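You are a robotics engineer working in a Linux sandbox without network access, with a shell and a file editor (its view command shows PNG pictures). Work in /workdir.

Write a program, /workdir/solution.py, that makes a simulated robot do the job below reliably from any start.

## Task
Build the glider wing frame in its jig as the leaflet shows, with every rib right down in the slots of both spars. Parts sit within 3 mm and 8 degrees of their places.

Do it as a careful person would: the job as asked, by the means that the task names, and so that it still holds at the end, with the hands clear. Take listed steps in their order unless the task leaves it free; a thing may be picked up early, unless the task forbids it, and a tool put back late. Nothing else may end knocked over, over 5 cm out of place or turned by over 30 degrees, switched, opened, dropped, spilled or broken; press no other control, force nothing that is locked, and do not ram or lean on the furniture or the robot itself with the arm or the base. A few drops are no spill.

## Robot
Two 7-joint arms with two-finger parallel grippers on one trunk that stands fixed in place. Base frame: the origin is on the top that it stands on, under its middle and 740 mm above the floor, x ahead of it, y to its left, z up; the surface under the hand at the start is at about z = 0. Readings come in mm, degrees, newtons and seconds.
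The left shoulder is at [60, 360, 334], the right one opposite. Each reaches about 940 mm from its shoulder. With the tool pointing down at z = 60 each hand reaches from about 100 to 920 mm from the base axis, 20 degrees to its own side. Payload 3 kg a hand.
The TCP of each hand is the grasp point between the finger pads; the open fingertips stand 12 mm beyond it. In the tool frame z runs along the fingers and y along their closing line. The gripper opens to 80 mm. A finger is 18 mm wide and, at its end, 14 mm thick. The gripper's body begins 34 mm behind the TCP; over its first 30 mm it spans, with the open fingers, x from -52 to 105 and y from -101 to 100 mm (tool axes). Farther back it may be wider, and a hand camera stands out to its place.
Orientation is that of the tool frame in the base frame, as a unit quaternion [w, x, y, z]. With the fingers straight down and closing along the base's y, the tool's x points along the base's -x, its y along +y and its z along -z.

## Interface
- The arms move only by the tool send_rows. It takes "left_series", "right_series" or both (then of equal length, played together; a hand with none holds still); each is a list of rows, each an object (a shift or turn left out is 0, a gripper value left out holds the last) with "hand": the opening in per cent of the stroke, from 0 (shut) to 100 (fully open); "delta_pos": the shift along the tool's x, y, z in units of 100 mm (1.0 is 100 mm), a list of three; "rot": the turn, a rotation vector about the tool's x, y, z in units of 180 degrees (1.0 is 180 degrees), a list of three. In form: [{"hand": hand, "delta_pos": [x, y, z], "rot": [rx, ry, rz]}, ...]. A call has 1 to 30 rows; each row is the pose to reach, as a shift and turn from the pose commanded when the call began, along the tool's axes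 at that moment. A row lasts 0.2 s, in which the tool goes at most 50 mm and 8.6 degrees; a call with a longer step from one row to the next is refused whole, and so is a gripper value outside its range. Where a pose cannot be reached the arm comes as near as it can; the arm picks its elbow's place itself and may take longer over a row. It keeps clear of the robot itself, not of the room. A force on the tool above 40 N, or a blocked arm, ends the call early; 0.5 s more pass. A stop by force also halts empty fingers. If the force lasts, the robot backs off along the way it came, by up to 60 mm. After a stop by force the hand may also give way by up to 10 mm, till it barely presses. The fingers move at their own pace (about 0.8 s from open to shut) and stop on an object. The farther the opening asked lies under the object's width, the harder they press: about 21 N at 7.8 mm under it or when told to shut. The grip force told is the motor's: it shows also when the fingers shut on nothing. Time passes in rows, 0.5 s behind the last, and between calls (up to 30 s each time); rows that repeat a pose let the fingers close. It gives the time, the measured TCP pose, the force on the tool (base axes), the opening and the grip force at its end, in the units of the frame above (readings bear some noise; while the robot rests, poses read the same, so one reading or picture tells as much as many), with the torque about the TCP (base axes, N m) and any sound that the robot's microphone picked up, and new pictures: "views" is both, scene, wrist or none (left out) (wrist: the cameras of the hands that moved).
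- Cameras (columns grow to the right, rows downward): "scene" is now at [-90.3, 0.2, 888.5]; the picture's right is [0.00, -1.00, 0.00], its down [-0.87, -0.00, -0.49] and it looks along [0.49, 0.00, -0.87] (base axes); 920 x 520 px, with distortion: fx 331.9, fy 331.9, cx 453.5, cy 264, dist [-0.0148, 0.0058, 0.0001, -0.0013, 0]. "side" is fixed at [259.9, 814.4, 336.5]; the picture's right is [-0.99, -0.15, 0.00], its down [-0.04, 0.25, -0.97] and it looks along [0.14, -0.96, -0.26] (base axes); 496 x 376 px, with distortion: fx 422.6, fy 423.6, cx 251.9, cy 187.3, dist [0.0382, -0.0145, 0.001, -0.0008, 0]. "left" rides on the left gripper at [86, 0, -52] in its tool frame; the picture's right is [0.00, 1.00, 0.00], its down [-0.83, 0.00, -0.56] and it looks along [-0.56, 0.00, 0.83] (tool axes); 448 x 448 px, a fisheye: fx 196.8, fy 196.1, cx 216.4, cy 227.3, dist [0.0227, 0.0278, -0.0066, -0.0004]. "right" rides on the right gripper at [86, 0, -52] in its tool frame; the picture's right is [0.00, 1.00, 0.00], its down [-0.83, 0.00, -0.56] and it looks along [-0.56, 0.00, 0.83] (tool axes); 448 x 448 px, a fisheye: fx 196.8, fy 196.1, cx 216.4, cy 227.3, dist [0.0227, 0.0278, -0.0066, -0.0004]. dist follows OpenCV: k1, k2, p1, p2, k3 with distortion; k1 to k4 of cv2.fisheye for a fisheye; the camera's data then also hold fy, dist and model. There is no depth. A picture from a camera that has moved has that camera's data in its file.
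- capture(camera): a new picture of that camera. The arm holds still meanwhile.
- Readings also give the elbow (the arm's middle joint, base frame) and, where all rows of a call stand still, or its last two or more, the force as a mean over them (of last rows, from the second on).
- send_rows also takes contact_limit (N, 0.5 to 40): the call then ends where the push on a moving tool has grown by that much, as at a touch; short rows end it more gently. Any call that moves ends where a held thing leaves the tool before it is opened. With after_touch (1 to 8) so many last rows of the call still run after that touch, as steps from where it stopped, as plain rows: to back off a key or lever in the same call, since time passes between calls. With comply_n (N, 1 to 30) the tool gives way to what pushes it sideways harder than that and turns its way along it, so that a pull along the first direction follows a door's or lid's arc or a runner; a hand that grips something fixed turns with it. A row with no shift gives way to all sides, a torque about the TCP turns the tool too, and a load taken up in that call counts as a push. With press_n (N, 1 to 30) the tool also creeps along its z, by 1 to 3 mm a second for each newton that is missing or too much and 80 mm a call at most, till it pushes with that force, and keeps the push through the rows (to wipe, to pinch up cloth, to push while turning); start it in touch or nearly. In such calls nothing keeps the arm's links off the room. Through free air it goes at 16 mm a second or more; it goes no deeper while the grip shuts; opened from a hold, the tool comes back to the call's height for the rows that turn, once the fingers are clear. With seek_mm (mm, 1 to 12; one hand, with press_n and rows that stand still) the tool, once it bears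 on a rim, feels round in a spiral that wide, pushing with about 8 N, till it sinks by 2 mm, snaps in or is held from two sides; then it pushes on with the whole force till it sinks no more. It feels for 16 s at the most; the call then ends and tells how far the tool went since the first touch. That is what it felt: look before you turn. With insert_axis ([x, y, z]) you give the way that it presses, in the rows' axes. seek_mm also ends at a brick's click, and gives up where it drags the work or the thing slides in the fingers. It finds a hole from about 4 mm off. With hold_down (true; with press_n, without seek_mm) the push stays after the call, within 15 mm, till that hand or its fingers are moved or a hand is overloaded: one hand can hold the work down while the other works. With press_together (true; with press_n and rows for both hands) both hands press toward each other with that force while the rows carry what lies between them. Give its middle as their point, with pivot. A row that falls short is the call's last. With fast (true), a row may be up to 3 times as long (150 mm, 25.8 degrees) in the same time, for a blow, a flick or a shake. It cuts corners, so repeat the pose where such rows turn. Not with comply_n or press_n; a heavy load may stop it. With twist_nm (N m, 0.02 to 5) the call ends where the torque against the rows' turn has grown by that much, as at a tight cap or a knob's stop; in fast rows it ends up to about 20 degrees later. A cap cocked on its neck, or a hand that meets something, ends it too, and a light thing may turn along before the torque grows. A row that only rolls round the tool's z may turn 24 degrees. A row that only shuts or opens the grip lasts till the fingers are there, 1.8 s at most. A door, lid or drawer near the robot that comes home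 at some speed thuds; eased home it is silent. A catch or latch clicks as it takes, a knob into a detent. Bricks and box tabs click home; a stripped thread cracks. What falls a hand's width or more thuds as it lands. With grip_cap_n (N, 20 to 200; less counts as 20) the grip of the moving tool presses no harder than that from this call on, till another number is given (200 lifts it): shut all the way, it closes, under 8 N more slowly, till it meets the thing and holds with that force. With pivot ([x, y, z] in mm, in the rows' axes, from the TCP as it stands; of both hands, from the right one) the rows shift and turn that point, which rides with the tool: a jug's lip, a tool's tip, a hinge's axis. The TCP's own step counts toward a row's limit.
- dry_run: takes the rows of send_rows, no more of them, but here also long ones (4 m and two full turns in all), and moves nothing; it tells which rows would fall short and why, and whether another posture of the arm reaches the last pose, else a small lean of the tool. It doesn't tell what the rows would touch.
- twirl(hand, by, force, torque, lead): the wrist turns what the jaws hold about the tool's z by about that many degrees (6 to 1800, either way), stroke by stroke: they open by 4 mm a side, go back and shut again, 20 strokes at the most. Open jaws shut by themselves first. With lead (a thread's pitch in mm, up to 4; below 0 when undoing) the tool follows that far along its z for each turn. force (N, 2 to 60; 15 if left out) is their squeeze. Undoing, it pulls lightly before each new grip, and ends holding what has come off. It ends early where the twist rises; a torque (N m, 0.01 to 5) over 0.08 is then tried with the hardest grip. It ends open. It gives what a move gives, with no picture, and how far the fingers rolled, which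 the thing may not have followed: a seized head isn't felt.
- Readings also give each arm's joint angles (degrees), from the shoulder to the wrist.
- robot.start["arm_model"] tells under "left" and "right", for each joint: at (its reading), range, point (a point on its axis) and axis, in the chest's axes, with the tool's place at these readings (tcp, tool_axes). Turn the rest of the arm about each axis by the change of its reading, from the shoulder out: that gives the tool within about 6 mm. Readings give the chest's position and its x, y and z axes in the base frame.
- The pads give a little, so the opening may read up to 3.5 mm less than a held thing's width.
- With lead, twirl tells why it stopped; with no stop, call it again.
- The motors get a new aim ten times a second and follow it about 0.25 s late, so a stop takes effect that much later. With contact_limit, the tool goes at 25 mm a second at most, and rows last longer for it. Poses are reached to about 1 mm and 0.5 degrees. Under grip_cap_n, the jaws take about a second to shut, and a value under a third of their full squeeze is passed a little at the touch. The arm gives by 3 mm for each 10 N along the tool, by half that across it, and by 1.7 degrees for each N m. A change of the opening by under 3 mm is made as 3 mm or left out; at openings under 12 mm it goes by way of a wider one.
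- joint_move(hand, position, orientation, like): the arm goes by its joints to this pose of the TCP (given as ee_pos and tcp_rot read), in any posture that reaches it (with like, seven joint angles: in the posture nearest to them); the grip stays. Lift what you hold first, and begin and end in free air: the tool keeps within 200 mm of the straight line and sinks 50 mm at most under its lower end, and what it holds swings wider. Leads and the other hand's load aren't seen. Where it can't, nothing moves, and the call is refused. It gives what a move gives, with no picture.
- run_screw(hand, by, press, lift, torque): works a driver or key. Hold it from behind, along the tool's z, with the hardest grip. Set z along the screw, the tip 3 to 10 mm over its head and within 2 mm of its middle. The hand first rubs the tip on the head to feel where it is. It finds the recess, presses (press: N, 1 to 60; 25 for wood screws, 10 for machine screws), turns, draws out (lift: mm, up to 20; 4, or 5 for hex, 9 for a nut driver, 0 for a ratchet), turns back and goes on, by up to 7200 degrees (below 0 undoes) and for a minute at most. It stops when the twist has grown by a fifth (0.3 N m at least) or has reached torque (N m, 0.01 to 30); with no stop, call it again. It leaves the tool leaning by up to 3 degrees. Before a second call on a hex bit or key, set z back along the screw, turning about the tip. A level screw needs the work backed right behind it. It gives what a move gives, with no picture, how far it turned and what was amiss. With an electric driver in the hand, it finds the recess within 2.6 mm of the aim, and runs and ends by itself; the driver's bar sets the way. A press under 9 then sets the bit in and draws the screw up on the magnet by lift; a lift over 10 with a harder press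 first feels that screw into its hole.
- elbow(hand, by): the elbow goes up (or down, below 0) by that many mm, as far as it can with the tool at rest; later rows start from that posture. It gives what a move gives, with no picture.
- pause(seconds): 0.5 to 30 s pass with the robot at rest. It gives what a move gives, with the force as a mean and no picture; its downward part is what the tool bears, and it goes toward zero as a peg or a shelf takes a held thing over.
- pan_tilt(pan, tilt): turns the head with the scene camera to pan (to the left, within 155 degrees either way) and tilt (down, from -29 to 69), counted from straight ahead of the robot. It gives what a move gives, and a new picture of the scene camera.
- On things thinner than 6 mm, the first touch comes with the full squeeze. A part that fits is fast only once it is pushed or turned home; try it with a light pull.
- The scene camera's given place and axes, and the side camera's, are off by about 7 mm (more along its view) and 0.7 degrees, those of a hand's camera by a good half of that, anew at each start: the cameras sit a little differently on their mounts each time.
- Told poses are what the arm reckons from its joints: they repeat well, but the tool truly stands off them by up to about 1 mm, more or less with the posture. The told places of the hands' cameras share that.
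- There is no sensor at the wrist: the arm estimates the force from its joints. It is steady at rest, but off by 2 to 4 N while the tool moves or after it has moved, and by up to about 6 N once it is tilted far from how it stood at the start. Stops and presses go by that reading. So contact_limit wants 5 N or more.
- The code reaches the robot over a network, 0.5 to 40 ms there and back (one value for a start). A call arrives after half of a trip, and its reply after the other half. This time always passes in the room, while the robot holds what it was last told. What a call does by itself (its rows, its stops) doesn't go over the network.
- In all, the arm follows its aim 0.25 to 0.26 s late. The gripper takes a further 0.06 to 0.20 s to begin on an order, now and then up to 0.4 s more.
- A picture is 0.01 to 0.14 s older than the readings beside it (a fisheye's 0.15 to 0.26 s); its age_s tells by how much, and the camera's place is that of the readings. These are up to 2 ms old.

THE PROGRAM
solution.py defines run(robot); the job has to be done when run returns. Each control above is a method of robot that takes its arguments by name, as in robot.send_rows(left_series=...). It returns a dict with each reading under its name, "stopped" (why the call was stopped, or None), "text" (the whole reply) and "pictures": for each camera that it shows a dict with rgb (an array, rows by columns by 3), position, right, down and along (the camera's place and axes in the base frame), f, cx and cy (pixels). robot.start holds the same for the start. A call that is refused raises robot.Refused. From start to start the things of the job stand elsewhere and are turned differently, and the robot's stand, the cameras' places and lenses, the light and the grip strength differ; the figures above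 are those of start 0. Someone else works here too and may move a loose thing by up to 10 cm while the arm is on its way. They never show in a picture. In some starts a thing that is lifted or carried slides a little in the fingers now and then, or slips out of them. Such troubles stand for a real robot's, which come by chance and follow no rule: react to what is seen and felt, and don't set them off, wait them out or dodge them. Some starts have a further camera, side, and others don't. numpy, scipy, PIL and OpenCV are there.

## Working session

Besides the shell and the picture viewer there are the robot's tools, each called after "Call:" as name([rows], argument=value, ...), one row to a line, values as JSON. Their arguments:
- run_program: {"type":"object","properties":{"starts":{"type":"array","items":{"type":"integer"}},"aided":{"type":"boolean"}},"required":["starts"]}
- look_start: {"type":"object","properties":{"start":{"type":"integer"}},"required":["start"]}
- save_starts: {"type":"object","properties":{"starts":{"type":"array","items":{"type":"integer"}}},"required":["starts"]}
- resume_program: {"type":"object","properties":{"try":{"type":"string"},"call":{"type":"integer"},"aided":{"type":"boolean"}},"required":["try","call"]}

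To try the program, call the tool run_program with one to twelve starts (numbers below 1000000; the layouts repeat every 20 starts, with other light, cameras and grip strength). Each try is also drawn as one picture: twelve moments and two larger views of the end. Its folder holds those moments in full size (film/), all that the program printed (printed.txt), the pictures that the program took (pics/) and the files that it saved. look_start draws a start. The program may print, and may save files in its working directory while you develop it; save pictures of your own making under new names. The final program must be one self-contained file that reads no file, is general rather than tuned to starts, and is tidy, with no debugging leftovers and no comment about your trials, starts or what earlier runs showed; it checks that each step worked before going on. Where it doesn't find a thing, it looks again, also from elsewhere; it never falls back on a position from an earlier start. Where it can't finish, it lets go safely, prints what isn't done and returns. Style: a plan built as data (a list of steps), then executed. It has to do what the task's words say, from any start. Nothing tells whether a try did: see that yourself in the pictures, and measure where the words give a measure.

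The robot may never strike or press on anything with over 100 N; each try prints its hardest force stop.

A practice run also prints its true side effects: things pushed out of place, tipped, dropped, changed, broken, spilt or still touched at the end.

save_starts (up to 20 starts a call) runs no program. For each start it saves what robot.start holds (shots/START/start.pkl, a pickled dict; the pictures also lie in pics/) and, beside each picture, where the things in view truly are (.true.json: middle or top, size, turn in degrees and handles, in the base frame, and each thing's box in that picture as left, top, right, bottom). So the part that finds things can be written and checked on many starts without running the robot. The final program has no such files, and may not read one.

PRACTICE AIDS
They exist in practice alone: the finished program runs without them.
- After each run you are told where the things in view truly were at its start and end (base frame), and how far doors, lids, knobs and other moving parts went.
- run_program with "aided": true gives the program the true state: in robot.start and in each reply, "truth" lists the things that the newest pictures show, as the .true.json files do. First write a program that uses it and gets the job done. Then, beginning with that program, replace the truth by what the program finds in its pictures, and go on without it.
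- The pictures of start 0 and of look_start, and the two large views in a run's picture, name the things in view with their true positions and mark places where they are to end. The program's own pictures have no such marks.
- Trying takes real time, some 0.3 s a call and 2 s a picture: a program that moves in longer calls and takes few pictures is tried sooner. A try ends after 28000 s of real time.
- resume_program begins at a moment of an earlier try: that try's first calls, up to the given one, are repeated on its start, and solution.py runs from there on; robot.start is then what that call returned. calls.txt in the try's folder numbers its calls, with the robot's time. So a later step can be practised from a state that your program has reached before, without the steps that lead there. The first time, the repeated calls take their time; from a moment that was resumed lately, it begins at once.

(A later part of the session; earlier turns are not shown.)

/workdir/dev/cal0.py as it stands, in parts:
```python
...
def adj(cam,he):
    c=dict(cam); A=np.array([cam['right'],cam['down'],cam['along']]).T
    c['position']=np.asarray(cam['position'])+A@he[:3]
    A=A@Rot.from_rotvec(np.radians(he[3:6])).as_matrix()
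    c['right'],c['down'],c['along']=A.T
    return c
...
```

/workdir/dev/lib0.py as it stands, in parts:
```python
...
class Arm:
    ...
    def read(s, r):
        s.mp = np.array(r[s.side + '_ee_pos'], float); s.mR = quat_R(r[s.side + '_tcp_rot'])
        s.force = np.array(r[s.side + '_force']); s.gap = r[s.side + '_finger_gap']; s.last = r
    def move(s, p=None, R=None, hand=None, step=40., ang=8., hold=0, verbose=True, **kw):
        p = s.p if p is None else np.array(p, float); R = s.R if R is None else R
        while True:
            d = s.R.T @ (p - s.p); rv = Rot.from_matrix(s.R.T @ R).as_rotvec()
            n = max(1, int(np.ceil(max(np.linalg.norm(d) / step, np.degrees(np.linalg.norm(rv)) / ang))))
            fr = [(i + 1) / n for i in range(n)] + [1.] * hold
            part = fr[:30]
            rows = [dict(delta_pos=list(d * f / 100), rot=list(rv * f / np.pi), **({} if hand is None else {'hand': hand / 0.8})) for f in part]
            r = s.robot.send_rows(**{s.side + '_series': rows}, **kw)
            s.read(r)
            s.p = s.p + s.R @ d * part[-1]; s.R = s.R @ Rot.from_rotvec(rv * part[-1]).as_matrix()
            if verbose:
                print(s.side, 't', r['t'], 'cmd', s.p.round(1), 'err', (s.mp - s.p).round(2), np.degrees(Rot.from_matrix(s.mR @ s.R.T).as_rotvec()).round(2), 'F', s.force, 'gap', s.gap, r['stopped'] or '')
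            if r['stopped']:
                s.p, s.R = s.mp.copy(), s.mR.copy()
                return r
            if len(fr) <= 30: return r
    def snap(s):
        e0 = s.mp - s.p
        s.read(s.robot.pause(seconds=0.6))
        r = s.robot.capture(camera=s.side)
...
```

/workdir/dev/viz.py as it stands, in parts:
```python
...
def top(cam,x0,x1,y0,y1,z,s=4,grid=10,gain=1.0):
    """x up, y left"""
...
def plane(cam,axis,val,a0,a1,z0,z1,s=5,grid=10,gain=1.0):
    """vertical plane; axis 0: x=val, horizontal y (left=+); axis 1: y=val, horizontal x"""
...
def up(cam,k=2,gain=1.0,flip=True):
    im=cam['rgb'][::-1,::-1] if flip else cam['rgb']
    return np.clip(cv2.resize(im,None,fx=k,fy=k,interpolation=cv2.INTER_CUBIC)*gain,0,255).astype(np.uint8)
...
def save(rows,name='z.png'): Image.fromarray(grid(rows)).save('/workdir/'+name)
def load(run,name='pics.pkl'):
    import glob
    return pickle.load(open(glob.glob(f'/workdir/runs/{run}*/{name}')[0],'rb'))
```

Call:
resume_program(try="runs/007_start0", call=176)

```text
start 0: the program ran to its end; ended at 247 s after 95 calls; force stops 0; side effects: none; picture: runs/008_start0/film.png
truly, at the start (base frame, mm): main spar middle [521.0, -55.0, 20.0], turned -90.0 degrees; rear spar middle [485.0, -55.0, 17.0], turned -90.0 degrees; wing rib middle [367.0, 290.0, 22.0], turned -90.0 degrees; wing rib middle [375.0, 245.0, 24.0], turned -90.0 degrees; wing rib middle [371.0, 200.0, 23.0], turned -90.0 degrees; wing rib middle [371.0, -310.0, 23.0], turned -90.0 degrees; wing rib middle [367.0, -355.0, 22.0], turned -90.0 degrees; wing rib middle [375.0, -400.0, 24.0], turned -90.0 degrees; carbon tube middle [449.0, -55.0, 14.0], turned -90.0 degrees; servo saddle middle [614.0, -390.0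, 20.0], turned -166.0 degrees; leaflet middle [649.0, -71.0, 133.0], turned -90.0 degrees; balsa carton middle [500.0, 420.0, 30.0], turned 0.0 degrees; film carton middle [500.0, -530.0, 30.0], turned 180.0 degrees
truly, at the end (base frame, mm): main spar middle [255.0, -56.0, 19.0], turned -90.0 degrees; rear spar middle [317.0, -56.0, 19.0], turned -90.0 degrees; wing rib middle [287.0, 87.0, 41.0], turned -79.0 degrees; wing rib middle [295.0, -26.0, 28.0], turned -90.0 degrees; wing rib middle [290.0, 34.0, 36.0], turned -90.0 degrees; wing rib middle [290.0, -146.0, 37.0], turned -90.0 degrees; wing rib middle [286.0, -205.0, 38.0], turned -90.0 degrees; wing rib middle [295.0, -85.0, 29.0], turned -90.0 degrees; carbon tube middle [449.0, -55.0, 14.0], turned -90.0 degrees; servo saddle middle [614.0, -390.0, 20.0], turned -166.0 degrees; film carton middle [500.0, -530.0, 30.0], turned 180.0 degrees; leaflet middle [649.0, -71.0, 133.0], turned -90.0 degrees; balsa carton middle [500.0, 420.0, 30.0], turned 0.0 degrees
1 0.6 0.5 0.5 0.5 1.7 1.6 1.7 2.7 2.6 1.5 1.6 1.6 0.3 0.4 0.4 -0.3 -0.3 -0.3 -0.3 -1.4 -1.3 -1.3 -2.2 -2.1
0 0.4 0.4 1.4 1.3 1.3 1.3 2.4 2.3 2.3 2.3 1.1 1.1 1.1 0.4 0.5 0.4 0.4 -0.7 -0.6 -0.6 -1.8 -1.7 -1.8 -2.7
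2 0.5 0.5 0.5 1.7 1.6 1.6 1.6 2.6 2.6 1.3 1.4 1.4 1.4 0.4 0.4 0.4 -0.7 -0.6 -0.6 -0.6 -1.6 -1.5 -1.6 -2.9
[-0.3 -0.1  0.3] [-0.3 -0.4  0.1] [-0.1 -0.4  0. ] [0.  0.3 0.3] [ 0.3 -0.1  0.5] [ 0.  -0.2 -0.1] [ 0.4 -0.1  0.2] [ 0.2 -0.4 -0.3] 
[ 0.2 -0.3 -0.1] [0.5 0.4 0.2] [ 0.2 -0.3 -0.2] [0.5 0.3 0.2] [ 0.2 -0.3 -0.1] [0.5 0.4 0.3] [ 0.2 -0.3 -0.2] [0.5 0.3 0.3]
```

```bash
cd /workdir; cat > dev/t1.py <<'EOF'
from cal0 import *
p=load('008'); p6=load('006');p7=load('007'); he=pickle.load(open('/workdir/dev/he0left.pkl','rb'))
def C(n,p=p):
    c=adj(p[n],he); c['position']=c['position']-[.75,1.2,0.2]; return c
save([[up(p['a'],1.6,1.5),up(p['b'],1.6,1.5)],[top(C('main sparc',p7),247,263,24,46,43,22,5,1.1),plane(C('sparA',p6),0,482.5,84,106,14,30,22,5,2.2),plane(C('ribside',p6),1,197,326,344,5,21,22,5,1.4)]])
EOF
python3 dev/t1.py
```

```text
(no output)
```

View /workdir/z.png

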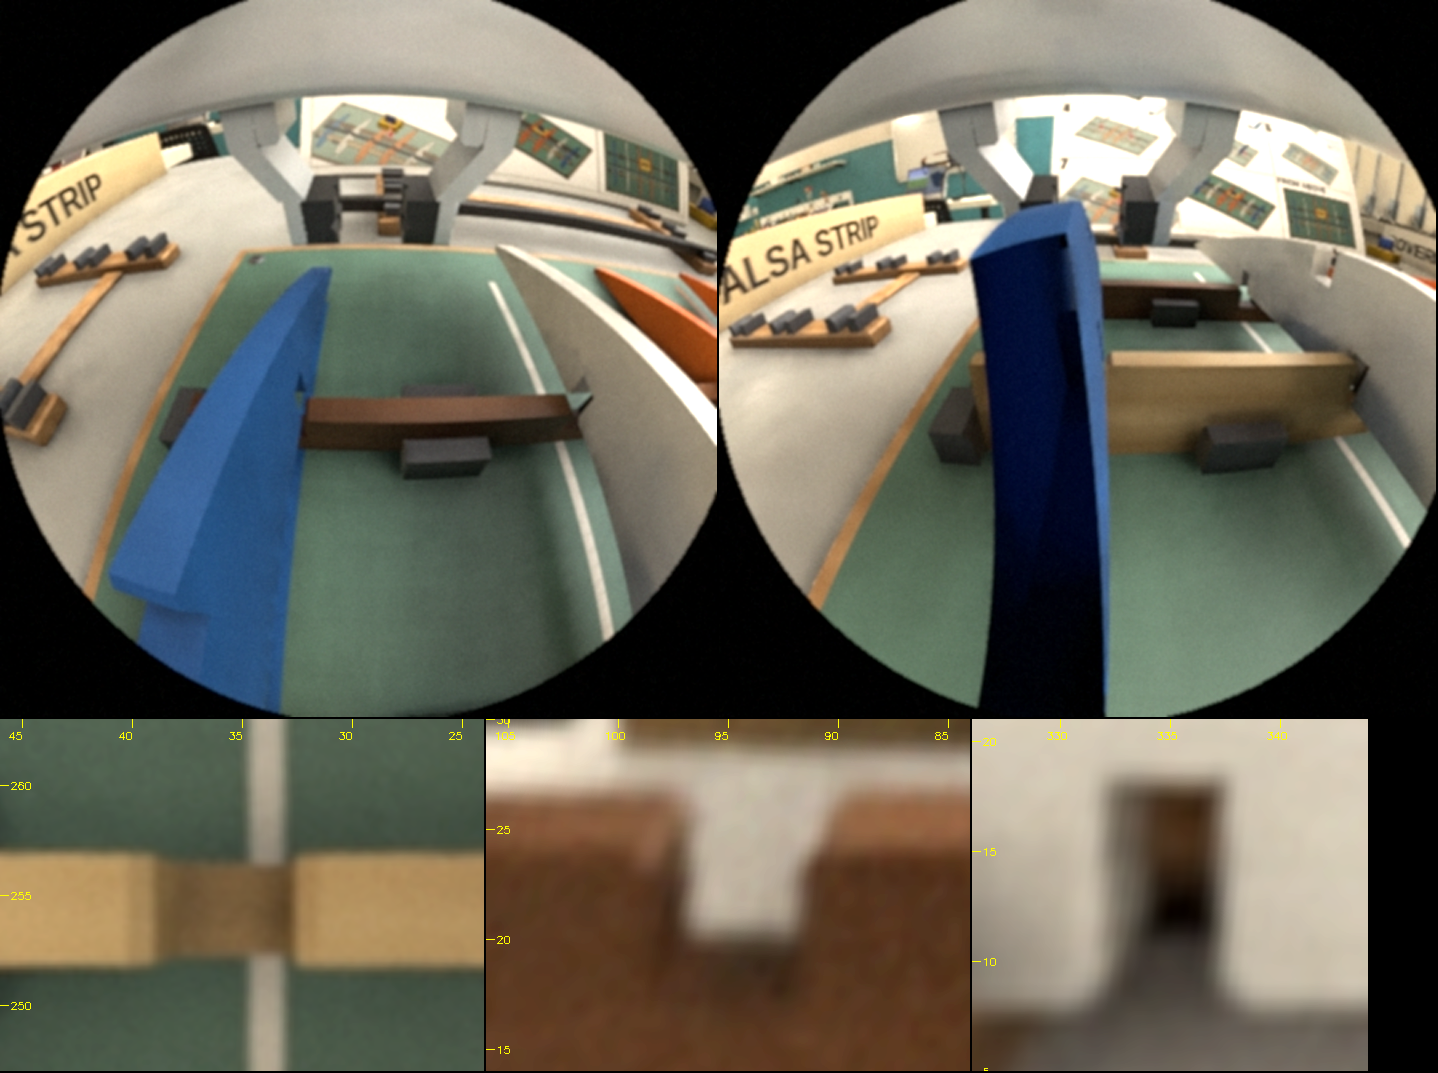

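```bash
cd /workdir; grep -n "6[3-7]\.[0-9] s" runs/007_start0/calls.txt; cat dev/lib0.py > solution.py; cat >> solution.py <<'EOF'

def run(robot):
    L = Arm(robot, 'left')
    def mv(A, *a, **k): return A.move(*a, verbose=False, **k)
    def fine(A, p):
        p = np.array(p, float)
        for i in range(4):
            mv(A, A.p + [0, 0, 0] if False else p + [0, 0, 2 - i * 1.5], hold=1)
            e = (A.p - A.mp)[:2]
            if np.abs(e).max() < 0.3: break
    def show(tag):
        T = robot.capture(camera='scene')['truth']
        if isinstance(T, dict): T = T['things']
        t = min([t for t in T if t['name'] == 'wing rib'], key=lambda t: np.linalg.norm(np.array(t['centre']) - L.mp))
        print(tag, t['centre'], t['yaw'], t['tilt'], t['foot_top_z'], [(t['centre'], t['tilt']) for t in T if 'spar' in t['name']], 'tcp', L.mp, 'F', L.force, L.last['left_wrist_torque'], (L.last['stopped'] or '')[:20])
    for dx, dy in ((0, 0), (0, .7), (0, -.7), (.7, 0), (-.7, 0), (0, 1.2), (0, -1.2), (1.2, 0), (-1.2, 0)):
        fine(L, [295 + dx, -25 + dy, 56]); print('---', dx, dy, (L.mp - [295, -25, 56]).round(1))
        mv(L, [L.p[0], L.p[1], 28], step=2.5, contact_limit=22); show('down')
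        mv(L, [L.p[0], L.p[1], 58], step=6); show('  up')
EOF
```

```text
64:64 63.6 s send_rows
65:65 64.8 s pause
66:66 64.8 s capture
67:67 64.8 s capture
68:68 66.5 s send_rows
69:69 66.5 s capture
70:70 67.8 s send_rows
164:164 164.4 s send_rows
165:165 166.2 s send_rows
166:166 167.2 s send_rows
```

Call:
resume_program(try="runs/007_start0", call=65, aided=true)

```text
start 0: the program ran to its end; ended at 128 s after 68 calls; force stops 1, the hardest at 43 N; side effects: wg rib orange0 is still touched; picture: runs/009_start0/film.png
truly, at the start (base frame, mm): main spar middle [521.0, -55.0, 20.0], turned -90.0 degrees; rear spar middle [485.0, -55.0, 17.0], turned -90.0 degrees; wing rib middle [367.0, 290.0, 22.0], turned -90.0 degrees; wing rib middle [375.0, 245.0, 24.0], turned -90.0 degrees; wing rib middle [371.0, 200.0, 23.0], turned -90.0 degrees; wing rib middle [371.0, -310.0, 23.0], turned -90.0 degrees; wing rib middle [367.0, -355.0, 22.0], turned -90.0 degrees; wing rib middle [375.0, -400.0, 24.0], turned -90.0 degrees; carbon tube middle [449.0, -55.0, 14.0], turned -90.0 degrees; servo saddle middle [614.0, -390.0, 20.0], turned -166.0 degrees; leaflet middle [649.0, -71.0, 133.0], turned -90.0 degrees; balsa carton middle [500.0, 420.0, 30.0], turned 0.0 degrees; film carton middle [500.0, -530.0, 30.0], turned 180.0 degrees
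truly, at the end (base frame, mm): main spar middle [255.0, -55.0, 19.0], turned -90.0 degrees; rear spar middle [312.0, -55.0, 43.0], turned -92.0 degrees; wing rib middle [367.0, 290.0, 22.0], turned -90.0 degrees; wing rib middle [292.0, -25.0, 51.0], turned -90.0 degrees; wing rib middle [371.0, 200.0, 23.0], turned -90.0 degrees; wing rib middle [371.0, -310.0, 23.0], turned -90.0 degrees; wing rib middle [367.0, -355.0, 22.0], turned -90.0 degrees; wing rib middle [375.0, -400.0, 24.0], turned -90.0 degrees; carbon tube middle [449.0, -55.0, 14.0], turned -90.0 degrees; servo saddle middle [614.0, -390.0, 20.0], turned -166.0 degrees; film carton middle [500.0, -530.0, 30.0], turned 180.0 degrees; leaflet middle [649.0, -71.0, 133.0], turned -90.0 degrees
0], 0)] tcp [296.3 -26.6  41.2] F [1.1 0.7 2.4] [-0.18, -0.22, 0.1] stopped in row 10 (l
  up [294.0, -26.0, 50.0] -90.0 5 [26.0, 75.0] [([253.0, -55.0, 40.0], 5), ([317.0, -55.0, 16.0], 0)] tcp [295.1 -25.3  57.6] F [-0.3 -1.  -2.1] [0.03, -0.08, 0.13] 
--- 0.7 0 [-0.4  0.7 -3.2]
down [294.0, -25.0, 35.0] -90.0 6 [9.0, 60.0] [([252.0, -55.0, 25.0], 3), ([317.0, -55.0, 16.0], 0)] tcp [295.2 -24.6  42.2] F [0.4 0.1 2. ] [-0.07, -0.04, 0.15] stopped in row 9 (le
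  up [294.0, -24.0, 50.0] -89.0 5 [26.0, 75.0] [([252.0, -54.0, 37.0], 2), ([317.0, -54.0, 34.0], 4)] tcp [294.9 -24.1  57.7] F [ 0.6 -0.1 -0.6] [-0.06, 0.04, 0.08] 
--- -0.7 0 [-1.2  0.3 -2.4]
down [293.0, -25.0, 39.0] -89.0 3 [17.0, 60.0] [([253.0, -56.0, 26.0], 2), ([317.0, -55.0, 16.0], 0)] tcp [293.8 -25.1  46.2] F [0.7 1.2 0.2] [-0.12, 0.0, 0.03] stopped in row 7 (le
  up [293.0, -25.0, 51.0] -89.0 3 [30.0, 72.0] [([253.0, -55.0, 38.0], 2), ([317.0, -55.0, 16.0], 0)] tcp [293.7 -24.4  58.3] F [-0.5  0.9 -1.2] [-0.07, -0.09, -0.02] 
--- 0 1.2 [-0.1  1.6 -2.5]
down [295.0, -25.0, 25.0] -90.0 1 [9.0, 42.0] [([255.0, -55.0, 19.0], 0), ([317.0, -55.0, 16.0], 0)] tcp [295.9 -24.3  32.5] F [ 0.8  2.3 13.2] [-0.03, 0.06, 0.23] 
  up [294.0, -24.0, 51.0] -90.0 1 [34.0, 67.0] [([255.0, -55.0, 19.0], 0), ([316.0, -54.0, 43.0], 3)] tcp [295.  -23.3  57.7] F [ 0.5  1.5 -0.2] [-0.15, 0.06, 0.11] 
--- 0 -1.2 [ 0.1 -1.3  0.6]
down [295.0, -26.0, 32.0] -90.0 4 [9.0, 54.0] [([255.0, -55.0, 19.0], 0), ([316.0, -56.0, 22.0], 4)] tcp [296.3 -26.1  38.9] F [2.2 1.2 1.6] [-0.19, 0.05, 0.19] stopped in row 12 (l
  up [293.0, -27.0, 50.0] -90.0 3 [29.0, 72.0] [([255.0, -55.0, 19.0], 0), ([315.0, -57.0, 40.0], 3)] tcp [294.5 -26.3  57.5] F [ 0.2  1.7 -0.8] [-0.31, 0.0, 0.1] 
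--- 1.2 0 [-0.2 -0.5 -2.6]
down [294.0, -26.0, 32.0] -90.0 4 [9.0, 55.0] [([255.0, -56.0, 19.0], 0), ([315.0, -56.0, 22.0], 4)] tcp [295.7 -25.6  39.2] F [0.  2.4 5. ] [-0.07, -0.16, 0.22] stopped in row 11 (l
  up [294.0, -25.0, 50.0] -90.0 4 [28.0, 72.0] [([255.0, -55.0, 19.0], 0), ([315.0, -55.0, 41.0], 4)] tcp [295.3 -24.7  57.6] F [-1.3 -0.7 -1. ] [-0.02, -0.19, 0.08] 
--- -1.2 0 [-1.7  1.2 -2.8]
down [292.0, -25.0, 32.0] -90.0 4 [10.0, 55.0] [([255.0, -55.0, 19.0], 0), ([312.0, -55.0, 23.0], 2)] tcp [293.7 -25.   39.4] F [ 0.2 -0.2 -1.1] [-0.14, -0.31, 0.09] stopped in row 10 (l
  up [292.0, -25.0, 51.0] -90.0 4 [28.0, 73.0] [([255.0, -55.0, 19.0], 0), ([312.0, -55.0, 43.0], 5)] tcp [293.4 -24.4  57.8] F [-1.4  0.6 -1.5] [-0.06, -0.35, 0.02]
```

```bash
cd /workdir; head -9 runs/009_start0/printed.txt
```

```text
--- 0 0 [0.2 0.2 0. ]
down [296.0, -26.0, 32.0] -90.0 3 [11.0, 53.0] [([255.0, -55.0, 19.0], 4), ([317.0, -55.0, 16.0], 1)] tcp [296.1 -25.9  40.1] F [0.5 0.1 2.4] [-0.16, 0.14, 0.23] stopped in row 11 (l
  up [295.0, -25.0, 50.0] -89.0 3 [30.0, 70.0] [([254.0, -54.0, 37.0], 3), ([317.0, -55.0, 16.0], 1)] tcp [295.1 -24.5  57.8] F [ 0.   0.  -1.9] [-0.12, -0.03, 0.2] 
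--- 0 0.7 [-0.6  1.3 -2.7]
down [294.0, -25.0, 34.0] -89.0 6 [9.0, 60.0] [([253.0, -54.0, 25.0], 3), ([317.0, -55.0, 16.0], 0)] tcp [295.1 -24.2  42.5] F [0.4 0.5 1.3] [-0.12, -0.13, 0.23] stopped in row 8 (le
  up [295.0, -25.0, 50.0] -89.0 6 [25.0, 75.0] [([253.0, -55.0, 40.0], 4), ([317.0, -55.0, 16.0], 0)] tcp [295.4 -24.2  58.2] F [-0.6  0.2 -0.8] [-0.14, -0.15, 0.04] 
--- 0 -0.7 [ 0.7 -0.9 -2. ]
down [296.0, -27.0, 34.0] -90.0 5 [9.0, 58.0] [([255.0, -57.0, 23.0], 2), ([317.0, -55.0, 16.0], 0)] tcp [296.3 -26.6  41.2] F [1.1 0.7 2.4] [-0.18, -0.22, 0.1] stopped in row 10 (l
  up [294.0, -26.0, 50.0] -90.0 5 [26.0, 75.0] [([253.0, -55.0, 40.0], 5), ([317.0, -55.0, 16.0], 0)] tcp [295.1 -25.3  57.6] F [-0.3 -1.  -2.1] [0.03, -0.08, 0.13] 
```

```bash
cd /workdir; python3 - <<'EOF'
s=open('dev/lib0.py').read()
s=s.replace("""            if len(fr) <= 30: return r
""","""            if len(fr) <= 30:
                if 'contact_limit' not in kw and np.linalg.norm(d) > 1.5 and np.linalg.norm(s.mp - s.p) < 2.5: s.p = s.p + 0.4 * (s.mp - s.p)
                return r
""")
open('dev/lib0.py','w').write(s)
EOF
cat dev/lib0.py > solution.py; cat >> solution.py <<'EOF'

def run(robot):
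    L, Rr = Arm(robot, 'left'), Arm(robot, 'right'); Y = -55
    def mv(A, *a, **k): return A.move(*a, verbose=False, **k)
    def show(A, tag, p):
        T = robot.capture(camera='scene')['truth']
        if isinstance(T, dict): T = T['things']
        t = min([t for t in T if t['name'] == 'wing rib'], key=lambda t: np.linalg.norm(np.array(t['centre']) - p))
        print(tag, t['centre'], t['tilt'], t['foot_top_z'], [(t['centre'][2], t['tilt']) for t in T if 'spar' in t['name']], 'tcp', (A.mp - p).round(1), 'F', A.force, (A.last['stopped'] or '')[:18])
    first = True
    for A, y, Yt, H, dx, dy in ((L, 300, 30, 31, 0, 0), (Rr, -345, -30, 31, 0, 0), (L, 255, 90, 29, 0.8, 0), (Rr, -255, -90, 29, 0, 0.8), (L, 345, 150, 27, 0, -.8), (Rr, -300, -150, 27, -.8, 0)):
        g = np.array([375, Y + y, 31.])
        if not first:
            mv(A, g + [0, 0, 70], hand=20); mv(A, g + [0, 0, 22]); mv(A, g, step=11, hold=1)
            mv(A, hand=0, hold=3); mv(A, g + [0, 0, 50], step=15)
            mv(A, [295, Y + Yt, 81], step=30)
        first = False
        p = np.array([295, Y + Yt, 32.]); q = p + [dx, dy, 0]
        mv(A, q + [0, 0, 28]); mv(A, q + [0, 0, 23]); show(A, f'--- {dx} {dy}', p)
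        mv(A, q + [0, 0, 17], step=3, contact_limit=15); print('   ', (A.mp - p).round(1), A.force)
        mv(A, q + [0, 0, 12], step=3, contact_limit=15); print('   ', (A.mp - p).round(1), A.force)
        mv(A, q + [0, 0, 8], step=3, contact_limit=15); show(A, 'in', p)
        mv(A, hand=13, hold=2); show(A, 'open', p)
        mv(A, p + [0, 0, 40]); mv(A, p + [-10, 0, 40], hand=0, hold=3)
        mv(A, [p[0] - 10, p[1], 9 + H + 12 - 6], step=3, contact_limit=15); show(A, 'pressed', p)
        mv(A, p + [0, 0, 70], hand=20)
        mv(A, [375, Y + np.sign(y) * 300, 120])
EOF
```

```text
(no output)
```

Call:
resume_program(try="runs/007_start0", call=65, aided=true)

```text
start 0: the program ran to its end; ended at 188 s after 120 calls; force stops 0; side effects: none; picture: runs/010_start0/film.png
truly, at the start (base frame, mm): main spar middle [521.0, -55.0, 20.0], turned -90.0 degrees; rear spar middle [485.0, -55.0, 17.0], turned -90.0 degrees; wing rib middle [367.0, 290.0, 22.0], turned -90.0 degrees; wing rib middle [375.0, 245.0, 24.0], turned -90.0 degrees; wing rib middle [371.0, 200.0, 23.0], turned -90.0 degrees; wing rib middle [371.0, -310.0, 23.0], turned -90.0 degrees; wing rib middle [367.0, -355.0, 22.0], turned -90.0 degrees; wing rib middle [375.0, -400.0, 24.0], turned -90.0 degrees; carbon tube middle [449.0, -55.0, 14.0], turned -90.0 degrees; servo saddle middle [614.0, -390.0, 20.0], turned -166.0 degrees; leaflet middle [649.0, -71.0, 133.0], turned -90.0 degrees; balsa carton middle [500.0, 420.0, 30.0], turned 0.0 degrees; film carton middle [500.0, -530.0, 30.0], turned 180.0 degrees
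truly, at the end (base frame, mm): main spar middle [255.0, -55.0, 19.0], turned -90.0 degrees; rear spar middle [317.0, -55.0, 16.0], turned -90.0 degrees; wing rib middle [288.0, 94.0, 31.0], turned -90.0 degrees; wing rib middle [296.0, -26.0, 32.0], turned -89.0 degrees; wing rib middle [293.0, 35.0, 32.0], turned -90.0 degrees; wing rib middle [292.0, -144.0, 32.0], turned -90.0 degrees; wing rib middle [288.0, -205.0, 26.0], turned -90.0 degrees; wing rib middle [295.0, -86.0, 25.0], turned -90.0 degrees; carbon tube middle [449.0, -55.0, 14.0], turned -90.0 degrees; servo saddle middle [614.0, -390.0, 20.0], turned -166.0 degrees; film carton middle [500.0, -530.0, 30.0], turned 180.0 degrees; balsa carton middle [500.0, 420.0, 30.0], turned 0.0 degrees; leaflet middle [649.0, -71.0, 133.0], turned -90.0 degrees; clip-in motor middle [376.0, 666.0, 35.0], turned -90.0 degrees
)] tcp [ 0.  -0.1 22.4] F [ 0.5 -0.3  1.2] 
    [ 0.3 -0.2 17.4] [-0.3 -1.1  3.9]
    [ 0.   0.  12.8] [ 2.1 -1.6  6.7]
in [295.0, -85.0, 34.0] 1 [17.0, 51.0] [(19.0, 0), (16.0, 3)] tcp [0.3 0.1 9. ] F [ 0.4 -2.   7.9] 
open [296.0, -85.0, 32.0] 4 [9.0, 55.0] [(19.0, 3), (16.0, 3)] tcp [0.3 0.  8.9] F [-0.5 -0.8  2. ] 
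pressed [295.0, -85.0, 25.0] 0 [9.0, 40.0] [(19.0, 0), (16.0, 3)] tcp [-10.7   1.   18.8] F [-0.1  0.3  2.8] stopped in row 9 (
--- 0.8 0 [291.0, 34.0, 47.0] 0 [32.0, 61.0] [(19.0, 0), (16.0, 3)] tcp [ 0.3 -0.7 22.9] F [-0.1  1.5  0.3] 
    [ 1.5  0.  17.4] [-0.5  1.8  1.5]
    [ 2.3 -0.6 14.2] [1.9 3.2 7.8]
in [293.0, 34.0, 34.0] 6 [10.0, 58.0] [(19.0, 2), (16.0, 3)] tcp [ 2.3 -0.5 10. ] F [1.2 1.6 4.7] 
open [293.0, 34.0, 34.0] 6 [10.0, 58.0] [(19.0, 2), (16.0, 3)] tcp [ 2.3 -0.5 10. ] F [-0.6  0.9  0.5] 
pressed [293.0, 34.0, 32.0] 5 [10.0, 53.0] [(19.0, 2), (16.0, 2)] tcp [-10.   -0.9  25.2] F [-2.8 -0.2  1.2] stopped in row 9 (
--- 0 0.8 [292.0, -144.0, 47.0] 0 [32.0, 61.0] [(19.0, 2), (16.0, 1)] tcp [ 0.2  0.7 22.7] F [0.  0.  1.7] 
    [ 0.2  0.7 17. ] [-1.1  0.4  4.6]
    [ 0.1  1.  12.5] [ 0.6 -0.1  4.9]
in [292.0, -144.0, 33.0] 4 [12.0, 54.0] [(19.0, 1), (16.0, 1)] tcp [0.9 1.  8.7] F [ 1.8 -0.6  7.6] 
open [292.0, -144.0, 33.0] 4 [12.0, 55.0] [(19.0, 1), (16.0, 1)] tcp [0.9 1.  8.7] F [-0.1 -0.9  0.6] 
pressed [292.0, -144.0, 32.0] 3 [12.0, 52.0] [(19.0, 3), (16.0, 3)] tcp [-9.2  0.  25.9] F [ 0.2 -0.1  0. ] stopped in row 7 (
--- 0 -0.8 [287.0, 94.0, 45.0] 0 [32.0, 59.0] [(19.0, 3), (16.0, 3)] tcp [-0.2 -1.  22.6] F [0.3 0.4 1.3] 
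    [ 0.3 -1.1 17.7] [1.2 1.4 3.4]
    [ 0.5 -0.8 14.2] [2.5 0.7 7.2]
in [287.0, 94.0, 34.0] 3 [17.0, 51.0] [(19.0, 1), (16.0, 2)] tcp [ 0.7 -1.1 10.5] F [2.  1.8 8.5] 
open [288.0, 94.0, 34.0] 3 [17.0, 51.0] [(19.0, 1), (16.0, 2)] tcp [ 0.8 -1.  10.5] F [-0.3  1.   1. ] 
pressed [288.0, 94.0, 31.0] 5 [11.0, 51.0] [(19.0, 1), (16.0, 2)] tcp [-9.3 -0.1 23.3] F [-1.6 -0.2  1. ] stopped in row 9 (
--- -0.8 0 [287.0, -205.0, 46.0] 0 [32.0, 59.0] [(19.0, 1), (16.0, 2)] tcp [-0.9 -0.1 22.6] F [-0.8  0.3  1.8] 
    [-0.7  0.  17. ] [-0.8  0.2  4. ]
    [-0.4  0.  13.3] [0.9 0.9 7.8]
in [287.0, -205.0, 33.0] 3 [15.0, 51.0] [(19.0, 1), (16.0, 1)] tcp [-0.5 -0.6  9.4] F [1.7 0.3 8. ] 
open [288.0, -205.0, 33.0] 4 [15.0, 51.0] [(19.0, 1), (16.0, 2)] tcp [-0.6 -0.7  9.4] F [ 0.8 -0.4  1. ] 
pressed [288.0, -205.0, 26.0] 2 [9.0, 43.0] [(19.0, 3), (16.0, 2)] tcp [-9.8  0.  18.6] F [ 0.1 -0.6 -0.1] stopped in row 10
```

```bash
cd /workdir; head -20 runs/010_start0/printed.txt
```

```text
--- 0 0 [296.0, -25.0, 47.0] 0 [31.0, 62.0] [(19.0, 0), (16.0, 0)] tcp [ 0.3  0.1 22.5] F [-0.4  1.4  0.8] 
    [ 0.2 -0.2 17.5] [-0.1  1.5  2.7]
    [ 0.4 -0.8 14.6] [-0.5  2.6  7.3]
in [296.0, -26.0, 35.0] 2 [17.0, 54.0] [(19.0, 0), (16.0, 0)] tcp [ 0.4 -0.8 10.9] F [0.6 1.2 9.4] 
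open [297.0, -26.0, 33.0] 5 [9.0, 57.0] [(19.0, 5), (16.0, 2)] tcp [ 0.4 -0.8 10.8] F [0.1 0.3 0.7] 
pressed [296.0, -26.0, 32.0] 4 [10.0, 54.0] [(19.0, 3), (16.0, 3)] tcp [-10.   -0.8  27.2] F [-0.2 -0.3 -0.5] stopped in row 8 (
--- 0 0 [295.0, -85.0, 47.0] 0 [32.0, 63.0] [(19.0, 3), (16.0, 3)] tcp [ 0.  -0.1 22.4] F [ 0.5 -0.3  1.2] 
    [ 0.3 -0.2 17.4] [-0.3 -1.1  3.9]
    [ 0.   0.  12.8] [ 2.1 -1.6  6.7]
in [295.0, -85.0, 34.0] 1 [17.0, 51.0] [(19.0, 0), (16.0, 3)] tcp [0.3 0.1 9. ] F [ 0.4 -2.   7.9] 
open [296.0, -85.0, 32.0] 4 [9.0, 55.0] [(19.0, 3), (16.0, 3)] tcp [0.3 0.  8.9] F [-0.5 -0.8  2. ] 
pressed [295.0, -85.0, 25.0] 0 [9.0, 40.0] [(19.0, 0), (16.0, 3)] tcp [-10.7   1.   18.8] F [-0.1  0.3  2.8] stopped in row 9 (
--- 0.8 0 [291.0, 34.0, 47.0] 0 [32.0, 61.0] [(19.0, 0), (16.0, 3)] tcp [ 0.3 -0.7 22.9] F [-0.1  1.5  0.3] 
    [ 1.5  0.  17.4] [-0.5  1.8  1.5]
    [ 2.3 -0.6 14.2] [1.9 3.2 7.8]
in [293.0, 34.0, 34.0] 6 [10.0, 58.0] [(19.0, 2), (16.0, 3)] tcp [ 2.3 -0.5 10. ] F [1.2 1.6 4.7] 
open [293.0, 34.0, 34.0] 6 [10.0, 58.0] [(19.0, 2), (16.0, 3)] tcp [ 2.3 -0.5 10. ] F [-0.6  0.9  0.5] 
pressed [293.0, 34.0, 32.0] 5 [10.0, 53.0] [(19.0, 2), (16.0, 2)] tcp [-10.   -0.9  25.2] F [-2.8 -0.2  1.2] stopped in row 9 (
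--- 0 0.8 [292.0, -144.0, 47.0] 0 [32.0, 61.0] [(19.0, 2), (16.0, 1)] tcp [ 0.2  0.7 22.7] F [0.  0.  1.7] 
    [ 0.2  0.7 17. ] [-1.1  0.4  4.6]
```

```bash
cd /workdir; tail -1 runs/010_start0/calls.txt; cat dev/lib0.py > solution.py; cat >> solution.py <<'EOF'

def run(robot):
    L, Rr = Arm(robot, 'left'), Arm(robot, 'right'); Y = -55
    pics = {}
    def mv(A, *a, **k): return A.move(*a, verbose=False, **k)
    def show(A, tag, p):
        T = robot.capture(camera='scene')['truth']
        if isinstance(T, dict): T = T['things']
        t = min([t for t in T if t['name'] == 'wing rib'], key=lambda t: np.linalg.norm(np.array(t['centre']) - p))
        print(tag, t['centre'], t['tilt'], t['foot_top_z'], [(t['centre'][2], t['tilt']) for t in T if 'spar' in t['name']], 'tcp', (A.mp - p).round(1), 'F', A.force, (A.last['stopped'] or '')[:18])
    def rows(A, offs, **kw):
        r = robot.send_rows(**{A.side + '_series': [dict(delta_pos=list(A.R.T @ np.array(o, float) / 100)) for o in offs]}, **kw)
        A.read(r); A.p = A.mp.copy(); return r
    for A, Yt, H, mode in ((L, 30, 31, 'force'), (L, 90, 29, 'wy'), (L, 150, 27, 'wx'), (Rr, -90, 29, 'force'), (Rr, -150, 27, 'wy')):
        p = np.array([257, Y + Yt, 9 + H + 12.])
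        mv(A, p + [0, 0, 50], hand=0); mv(A, p + [0, 0, 18], hold=1)
        mv(A, p - [0, 0, 5], step=3, contact_limit=6); show(A, f'--- {Yt} {mode}', p)
        if mode == 'force':
            for f in (10, 18, 26):
                r = rows(A, [(0, 0, 0)] * 8, press_n=f); show(A, f, p)
        else:
            for a in (.7, 1.4):
                o = [(0, a * s, 0) if mode == 'wy' else (a * s, 0, 0) for s in (0, 0, 1, 1, 0, -1, -1, 0, 1, 1, 0, -1, -1, 0, 0)]
                r = rows(A, o, press_n=8); show(A, a, p)
        mv(A, p + [0, 0, 60])
        if Yt == 150: mv(A, [375, Y + 300, 120])
    print(r['text'][:300])
EOF
```

```text
185 188.4 s send_rows
```

Call:
resume_program(try="runs/010_start0", call=185, aided=true)

```text
start 0: the program ran to its end; ended at 247 s after 50 calls; force stops 0; side effects: none; picture: runs/011_start0/film.png
truly, at the start (base frame, mm): main spar middle [521.0, -55.0, 20.0], turned -90.0 degrees; rear spar middle [485.0, -55.0, 17.0], turned -90.0 degrees; wing rib middle [367.0, 290.0, 22.0], turned -90.0 degrees; wing rib middle [375.0, 245.0, 24.0], turned -90.0 degrees; wing rib middle [371.0, 200.0, 23.0], turned -90.0 degrees; wing rib middle [371.0, -310.0, 23.0], turned -90.0 degrees; wing rib middle [367.0, -355.0, 22.0], turned -90.0 degrees; wing rib middle [375.0, -400.0, 24.0], turned -90.0 degrees; carbon tube middle [449.0, -55.0, 14.0], turned -90.0 degrees; servo saddle middle [614.0, -390.0, 20.0], turned -166.0 degrees; leaflet middle [649.0, -71.0, 133.0], turned -90.0 degrees; balsa carton middle [500.0, 420.0, 30.0], turned 0.0 degrees; film carton middle [500.0, -530.0, 30.0], turned 180.0 degrees
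truly, at the end (base frame, mm): main spar middle [255.0, -55.0, 19.0], turned -90.0 degrees; rear spar middle [317.0, -55.0, 16.0], turned -90.0 degrees; wing rib middle [288.0, 94.0, 32.0], turned -90.0 degrees; wing rib middle [296.0, -27.0, 32.0], turned -88.0 degrees; wing rib middle [292.0, 35.0, 31.0], turned -90.0 degrees; wing rib middle [292.0, -143.0, 32.0], turned -89.0 degrees; wing rib middle [287.0, -205.0, 23.0], turned -90.0 degrees; wing rib middle [295.0, -85.0, 25.0], turned -90.0 degrees; carbon tube middle [449.0, -55.0, 14.0], turned -90.0 degrees; servo saddle middle [614.0, -390.0, 20.0], turned -166.0 degrees; balsa carton middle [500.0, 420.0, 30.0], turned 0.0 degrees; leaflet middle [649.0, -71.0, 133.0], turned -90.0 degrees; film carton middle [500.0, -530.0, 30.0], turned 180.0 degrees; clip-in motor middle [376.0, 666.0, 35.0], turned -90.0 degrees
--- 30 force [296.0, -26.0, 32.0] 4 [11.0, 53.0] [(19.0, 3), (16.0, 2)] tcp [-0.3  0.  10.4] F [-1.3  0.1  0.6] stopped in row 4 (
10 [296.0, -27.0, 32.0] 4 [11.0, 53.0] [(19.0, 3), (16.0, 2)] tcp [ 0.4 -0.6  9.9] F [-2.5  0.9 10.8] 
18 [296.0, -27.0, 32.0] 3 [12.0, 52.0] [(19.0, 3), (17.0, 1)] tcp [ 0.4 -1.   9.8] F [-1.   2.1 14.1] 
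26 [296.0, -27.0, 32.0] 3 [12.0, 52.0] [(19.0, 3), (16.0, 1)] tcp [ 0.4 -1.1  9.5] F [-2.2  6.1 24.9] 
--- 90 wy [293.0, 34.0, 31.0] 3 [12.0, 50.0] [(19.0, 3), (16.0, 1)] tcp [-0.6  0.9  9.8] F [-0.8 -1.1  2.2] stopped in row 2 (
0.7 [293.0, 34.0, 31.0] 3 [12.0, 50.0] [(19.0, 2), (16.0, 1)] tcp [-0.7  0.7  9.4] F [-3.1 -1.1 10. ] 
1.4 [293.0, 34.0, 31.0] 3 [12.0, 49.0] [(19.0, 1), (16.0, 1)] tcp [-0.9  0.9  9.3] F [-1.9 -0.8  6.5] 
--- 150 wx [288.0, 94.0, 32.0] 3 [15.0, 50.0] [(19.0, 1), (16.0, 1)] tcp [ 0.2 -0.3 11.7] F [-0.4 -0.5  2.9] stopped in row 3 (
0.7 [288.0, 94.0, 32.0] 4 [13.0, 50.0] [(19.0, 2), (16.0, 1)] tcp [ 0.7 -0.4 11.5] F [-1.7  0.6  7.2] 
1.4 [288.0, 94.0, 32.0] 3 [14.0, 49.0] [(19.0, 2), (16.0, 1)] tcp [ 0.3 -0.4 11.3] F [-1.6  0.5  6.9] 
--- -90 force [292.0, -144.0, 32.0] 3 [13.0, 50.0] [(19.0, 2), (16.0, 1)] tcp [ 1.2 -0.5 10.6] F [-0.3 -0.5  2.1] stopped in row 4 (
10 [292.0, -144.0, 31.0] 3 [13.0, 50.0] [(19.0, 2), (16.0, 1)] tcp [ 0.2 -0.4  9.9] F [-2.  -1.  11.2] 
18 [292.0, -143.0, 31.0] 3 [13.0, 50.0] [(19.0, 2), (16.0, 1)] tcp [ 0.2 -0.3  9.8] F [-2.9 -1.3 16.7] 
26 [292.0, -143.0, 31.0] 2 [13.0, 50.0] [(19.0, 2), (16.0, 2)] tcp [ 0.2 -0.2  9.6] F [-4.3 -1.4 25.6] 
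--- -150 wy [288.0, -205.0, 26.0] 2 [9.0, 42.0] [(19.0, 2), (16.0, 2)] tcp [0.8 6.7 4.9] F [ 0.4 -0.3  2. ] stopped in row 5 (
0.7 [288.0, -206.0, 25.0] 2 [9.0, 42.0] [(19.0, 2), (16.0, 2)] tcp [1.  6.5 4.5] F [-0.7  1.1  8.1] 
1.4 [287.0, -205.0, 22.0] 0 [9.0, 36.0] [(19.0, 2), (16.0, 1)] tcp [0.7 6.2 0.4] F [-1.  -0.5  7.7] 
t: 246.2
left_ee_pos: [374.8, 245.4, 119.5]
left_tcp_rot: [0.001, 0.001, 1.0, 0.0]
left_force: [-1.3, -0.7, -0.1]
left_wrist_torque: [-0.1, -0.21, -0.01]
left_finger_gap: 0.0
left_gripper_force: 16.7
left_joint angles: [11.4, -8.2, 9.7, 167.9, 3.9, 20.1, 17.2]
left_elbow: [92.2, 339.1, 658.1]
right_
```

```bash
cd /workdir; cat dev/lib0.py > solution.py; cat >> solution.py <<'EOF'

def run(robot):
    A = Arm(robot, 'left'); Y = -55
    def mv(A, *a, **k): return A.move(*a, verbose=False, **k)
    def st(A):
        return '%5.1f %5.1f %5.1f F %5.1f %5.1f %5.1f T %5.2f %5.2f %5.2f |' % (*(A.mp - p), *A.force, *A.last['left_wrist_torque'])
    p = np.array([295, Y + 30, 32.])
    for dx, dy in [(0, 0), (-1, 0), (-1, 1), (0, 1), (1, 1), (1, 0), (1, -1), (0, -1), (-1, -1), (-2, 0), (0, 2)]:
        q = p + [dx, dy, 0]; out = []
        mv(A, q + [0, 0, 28]); mv(A, q + [0, 0, 23]); out.append(st(A))
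        for h in (18, 15):
            mv(A, q + [0, 0, h], step=3, contact_limit=15); out.append(st(A))
        print('%2d %2d' % (dx, dy), *out)
    T = robot.capture(camera='scene')['truth']
    print([(t['centre'], t['tilt']) for t in T if 'spar' in t['name'] or abs(t['centre'][1] + 25) < 5])
EOF
```

```text
(no output)
```

Call:
resume_program(try="runs/007_start0", call=65, aided=true)

```text
start 0: the program ran to its end; ended at 101 s after 45 calls; force stops 0; side effects: wg rib orange0 is still touched; picture: runs/012_start0/film.png
truly, at the start (base frame, mm): main spar middle [521.0, -55.0, 20.0], turned -90.0 degrees; rear spar middle [485.0, -55.0, 17.0], turned -90.0 degrees; wing rib middle [367.0, 290.0, 22.0], turned -90.0 degrees; wing rib middle [375.0, 245.0, 24.0], turned -90.0 degrees; wing rib middle [371.0, 200.0, 23.0], turned -90.0 degrees; wing rib middle [371.0, -310.0, 23.0], turned -90.0 degrees; wing rib middle [367.0, -355.0, 22.0], turned -90.0 degrees; wing rib middle [375.0, -400.0, 24.0], turned -90.0 degrees; carbon tube middle [449.0, -55.0, 14.0], turned -90.0 degrees; servo saddle middle [614.0, -390.0, 20.0], turned -166.0 degrees; leaflet middle [649.0, -71.0, 133.0], turned -90.0 degrees; balsa carton middle [500.0, 420.0, 30.0], turned 0.0 degrees; film carton middle [500.0, -530.0, 30.0], turned 180.0 degrees
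truly, at the end (base frame, mm): main spar middle [255.0, -55.0, 19.0], turned -90.0 degrees; rear spar middle [317.0, -55.0, 16.0], turned -90.0 degrees; wing rib middle [367.0, 290.0, 22.0], turned -90.0 degrees; wing rib middle [295.0, -23.0, 39.0], turned -90.0 degrees; wing rib middle [371.0, 200.0, 23.0], turned -90.0 degrees; wing rib middle [371.0, -310.0, 23.0], turned -90.0 degrees; wing rib middle [367.0, -355.0, 22.0], turned -90.0 degrees; wing rib middle [375.0, -400.0, 24.0], turned -90.0 degrees; carbon tube middle [449.0, -55.0, 14.0], turned -90.0 degrees; servo saddle middle [614.0, -390.0, 20.0], turned -166.0 degrees; film carton middle [500.0, -530.0, 30.0], turned 180.0 degrees; leaflet middle [649.0, -71.0, 133.0], turned -90.0 degrees
 0  0   0.3   0.1  22.5 F  -0.4   1.4   0.8 T -0.22 -0.12  0.20 |   0.3  -0.1  18.3 F   0.0   1.0   0.8 T -0.15 -0.07  0.17 |   0.1  -0.5  16.4 F  -0.5   1.8   5.2 T -0.17  0.14  0.14 |
-1  0  -1.1  -0.1  23.0 F   0.7  -0.2   0.7 T -0.14 -0.03  0.24 |  -1.0  -0.4  18.3 F   0.5   0.3   0.4 T -0.18 -0.05  0.25 |  -0.8  -0.5  16.2 F   0.8   0.5   3.0 T -0.12  0.08  0.26 |
-1  1  -0.8   0.7  22.8 F   0.3  -1.4   0.5 T -0.21  0.09  0.31 |  -0.9   0.4  17.9 F   1.0  -2.3   1.0 T -0.21  0.08  0.33 |  -0.6   0.5  15.9 F   1.2   0.7   3.9 T -0.11  0.23  0.17 |
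 0  1   0.0   1.0  22.8 F   0.2   0.3   0.1 T -0.06  0.08  0.17 |  -0.2   0.6  18.1 F   0.5  -0.7   0.7 T -0.16  0.13  0.22 |  -0.2   0.6  15.9 F  -0.1   0.9   2.4 T -0.11  0.09  0.17 |
 1  1   0.8   0.5  23.2 F  -0.6   0.8   0.5 T -0.07 -0.04  0.22 |   0.5   1.1  18.2 F   0.1   1.6   0.0 T -0.10 -0.04  0.19 |   0.7   1.1  15.6 F   0.4   1.7   0.7 T -0.16 -0.03  0.15 |
 1  0   0.7  -0.2  23.4 F  -0.4   1.4   0.6 T -0.13 -0.17  0.07 |   1.1   0.1  19.1 F  -0.6   2.9   4.9 T -0.16 -0.03  0.06 |   0.9  -0.4  14.3 F   0.2   0.6   0.3 T -0.11 -0.11  0.16 |
 1 -1   1.1  -1.2  22.9 F  -0.5   1.1  -0.5 T -0.16 -0.05  0.10 |   0.9  -1.1  17.5 F  -0.7   0.4  -0.4 T -0.07 -0.10  0.08 |   1.3  -1.0  15.2 F  -1.0   0.6  -0.3 T -0.10 -0.09  0.12 |
 0 -1  -0.3  -1.1  23.6 F  -0.3   0.5  -0.9 T -0.07 -0.08  0.24 |  -0.4  -1.2  17.9 F   0.4   0.4   0.3 T -0.08 -0.02  0.23 |  -0.3  -1.3  15.2 F   0.4   0.2   0.5 T -0.06 -0.02  0.23 |
-1 -1  -0.9  -1.1  22.9 F  -0.1   1.0   0.7 T -0.17  0.01  0.20 |  -1.2  -0.8  17.8 F  -0.3   0.8   0.8 T -0.11 -0.01  0.17 |  -1.1  -0.9  15.0 F  -0.4   0.9   0.4 T -0.12 -0.04  0.12 |
-2  0  -2.0  -0.2  23.0 F  -1.1   0.2  -0.1 T -0.03 -0.07  0.13 |  -2.6   0.1  18.0 F  -1.0   0.6   0.6 T -0.07 -0.09  0.15 |  -2.1  -0.1  14.8 F  -1.5   0.9   0.6 T -0.10 -0.18  0.23 |
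 0  2  -0.2   1.3  23.0 F  -1.9   2.2   0.3 T -0.29 -0.18  0.14 |   0.0   1.7  17.9 F  -1.2   1.5   0.5 T -0.18 -0.18  0.21 |   0.0   1.7  14.9 F  -1.0   1.2  -0.1 T -0.13 -0.17  0.15 |
[([255.0, -55.0, 19.0], 0), ([317.0, -55.0, 16.0], 0), ([295.0, -23.0, 39.0], 2)]
```

```bash
cd /workdir; cat dev/lib0.py > solution.py; cat >> solution.py <<'EOF'

def run(robot):
    L, Rr = Arm(robot, 'left'), Arm(robot, 'right'); Y = -55
    def mv(A, *a, **k): return A.move(*a, verbose=False, **k)
    def show(A, tag, p):
        T = robot.capture(camera='scene')['truth']
        t = min([t for t in T if t['name'] == 'wing rib'], key=lambda t: np.linalg.norm(np.array(t['centre']) - p))
        print(tag, t['centre'], t['tilt'], t['foot_top_z'], [(t['centre'][2], t['tilt']) for t in T if 'spar' in t['name']])
    def path(A, pts, **kw):
        r = robot.send_rows(**{A.side + '_series': [dict(delta_pos=list(A.R.T @ (np.array(o, float) - A.p) / 100)) for o in pts]}, **kw)
        A.read(r); A.p = A.mp.copy() if r['stopped'] else np.array(pts[-1], float); return r
    first = True
    for A, y, Yt, rad, n, pitch, dx, dy in ((L, 300, 30, .9, 4, 1.25, 0, 0), (Rr, -345, -30, .9, 4, 1.25, 0, 0), (L, 255, 90, 1.3, 4, 1.25, .5, -.5), (Rr, -255, -90, 1.3, 4, 2.5, .5, .5), (L, 345, 150, .9, 6, 1.25, 0, -.5), (Rr, -300, -150, .9, 4, 2.5, -.5, 0)):
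        g = np.array([368, Y + y, 31.])
        if not first:
            mv(A, g + [0, 0, 70], hand=20); mv(A, g + [0, 0, 22]); mv(A, g, step=11, hold=1)
            mv(A, hand=0, hold=3); mv(A, g + [0, 0, 50], step=15)
            mv(A, [288, Y + Yt, 81], step=30)
        p = np.array([295 if first else 288, Y + Yt, 32.]); q = p + [dx, dy, 0]
        first = False
        mv(A, q + [0, 0, 28]); mv(A, q + [0, 0, 23]); print('---', rad, n, pitch, dx, dy, (A.mp - p).round(1))
        out = []
        for h0, h1 in ((19, 14), (14, 9), (9, 4), (4, -1)):
            m = int(round(5 / pitch * n)); k = np.arange(1, m + 1)
            pts = q + np.c_[rad * np.cos(2 * np.pi * k / n), rad * np.sin(2 * np.pi * k / n), h0 + (h1 - h0) * k / m]
            r = path(A, list(pts) + [q + [0, 0, h1]], contact_limit=20)
            out.append('%.1f/%.0f%s' % (A.mp[2] - p[2], A.force[2], '!' if r['stopped'] else ''))
        show(A, ' '.join(out), p)
        mv(A, hand=13, hold=2); mv(A, p + [0, 0, 70], hand=20); show(A, 'free', p)
        mv(A, [375, Y + np.sign(y) * 300, 120])
EOF
```

```text
(no output)
```

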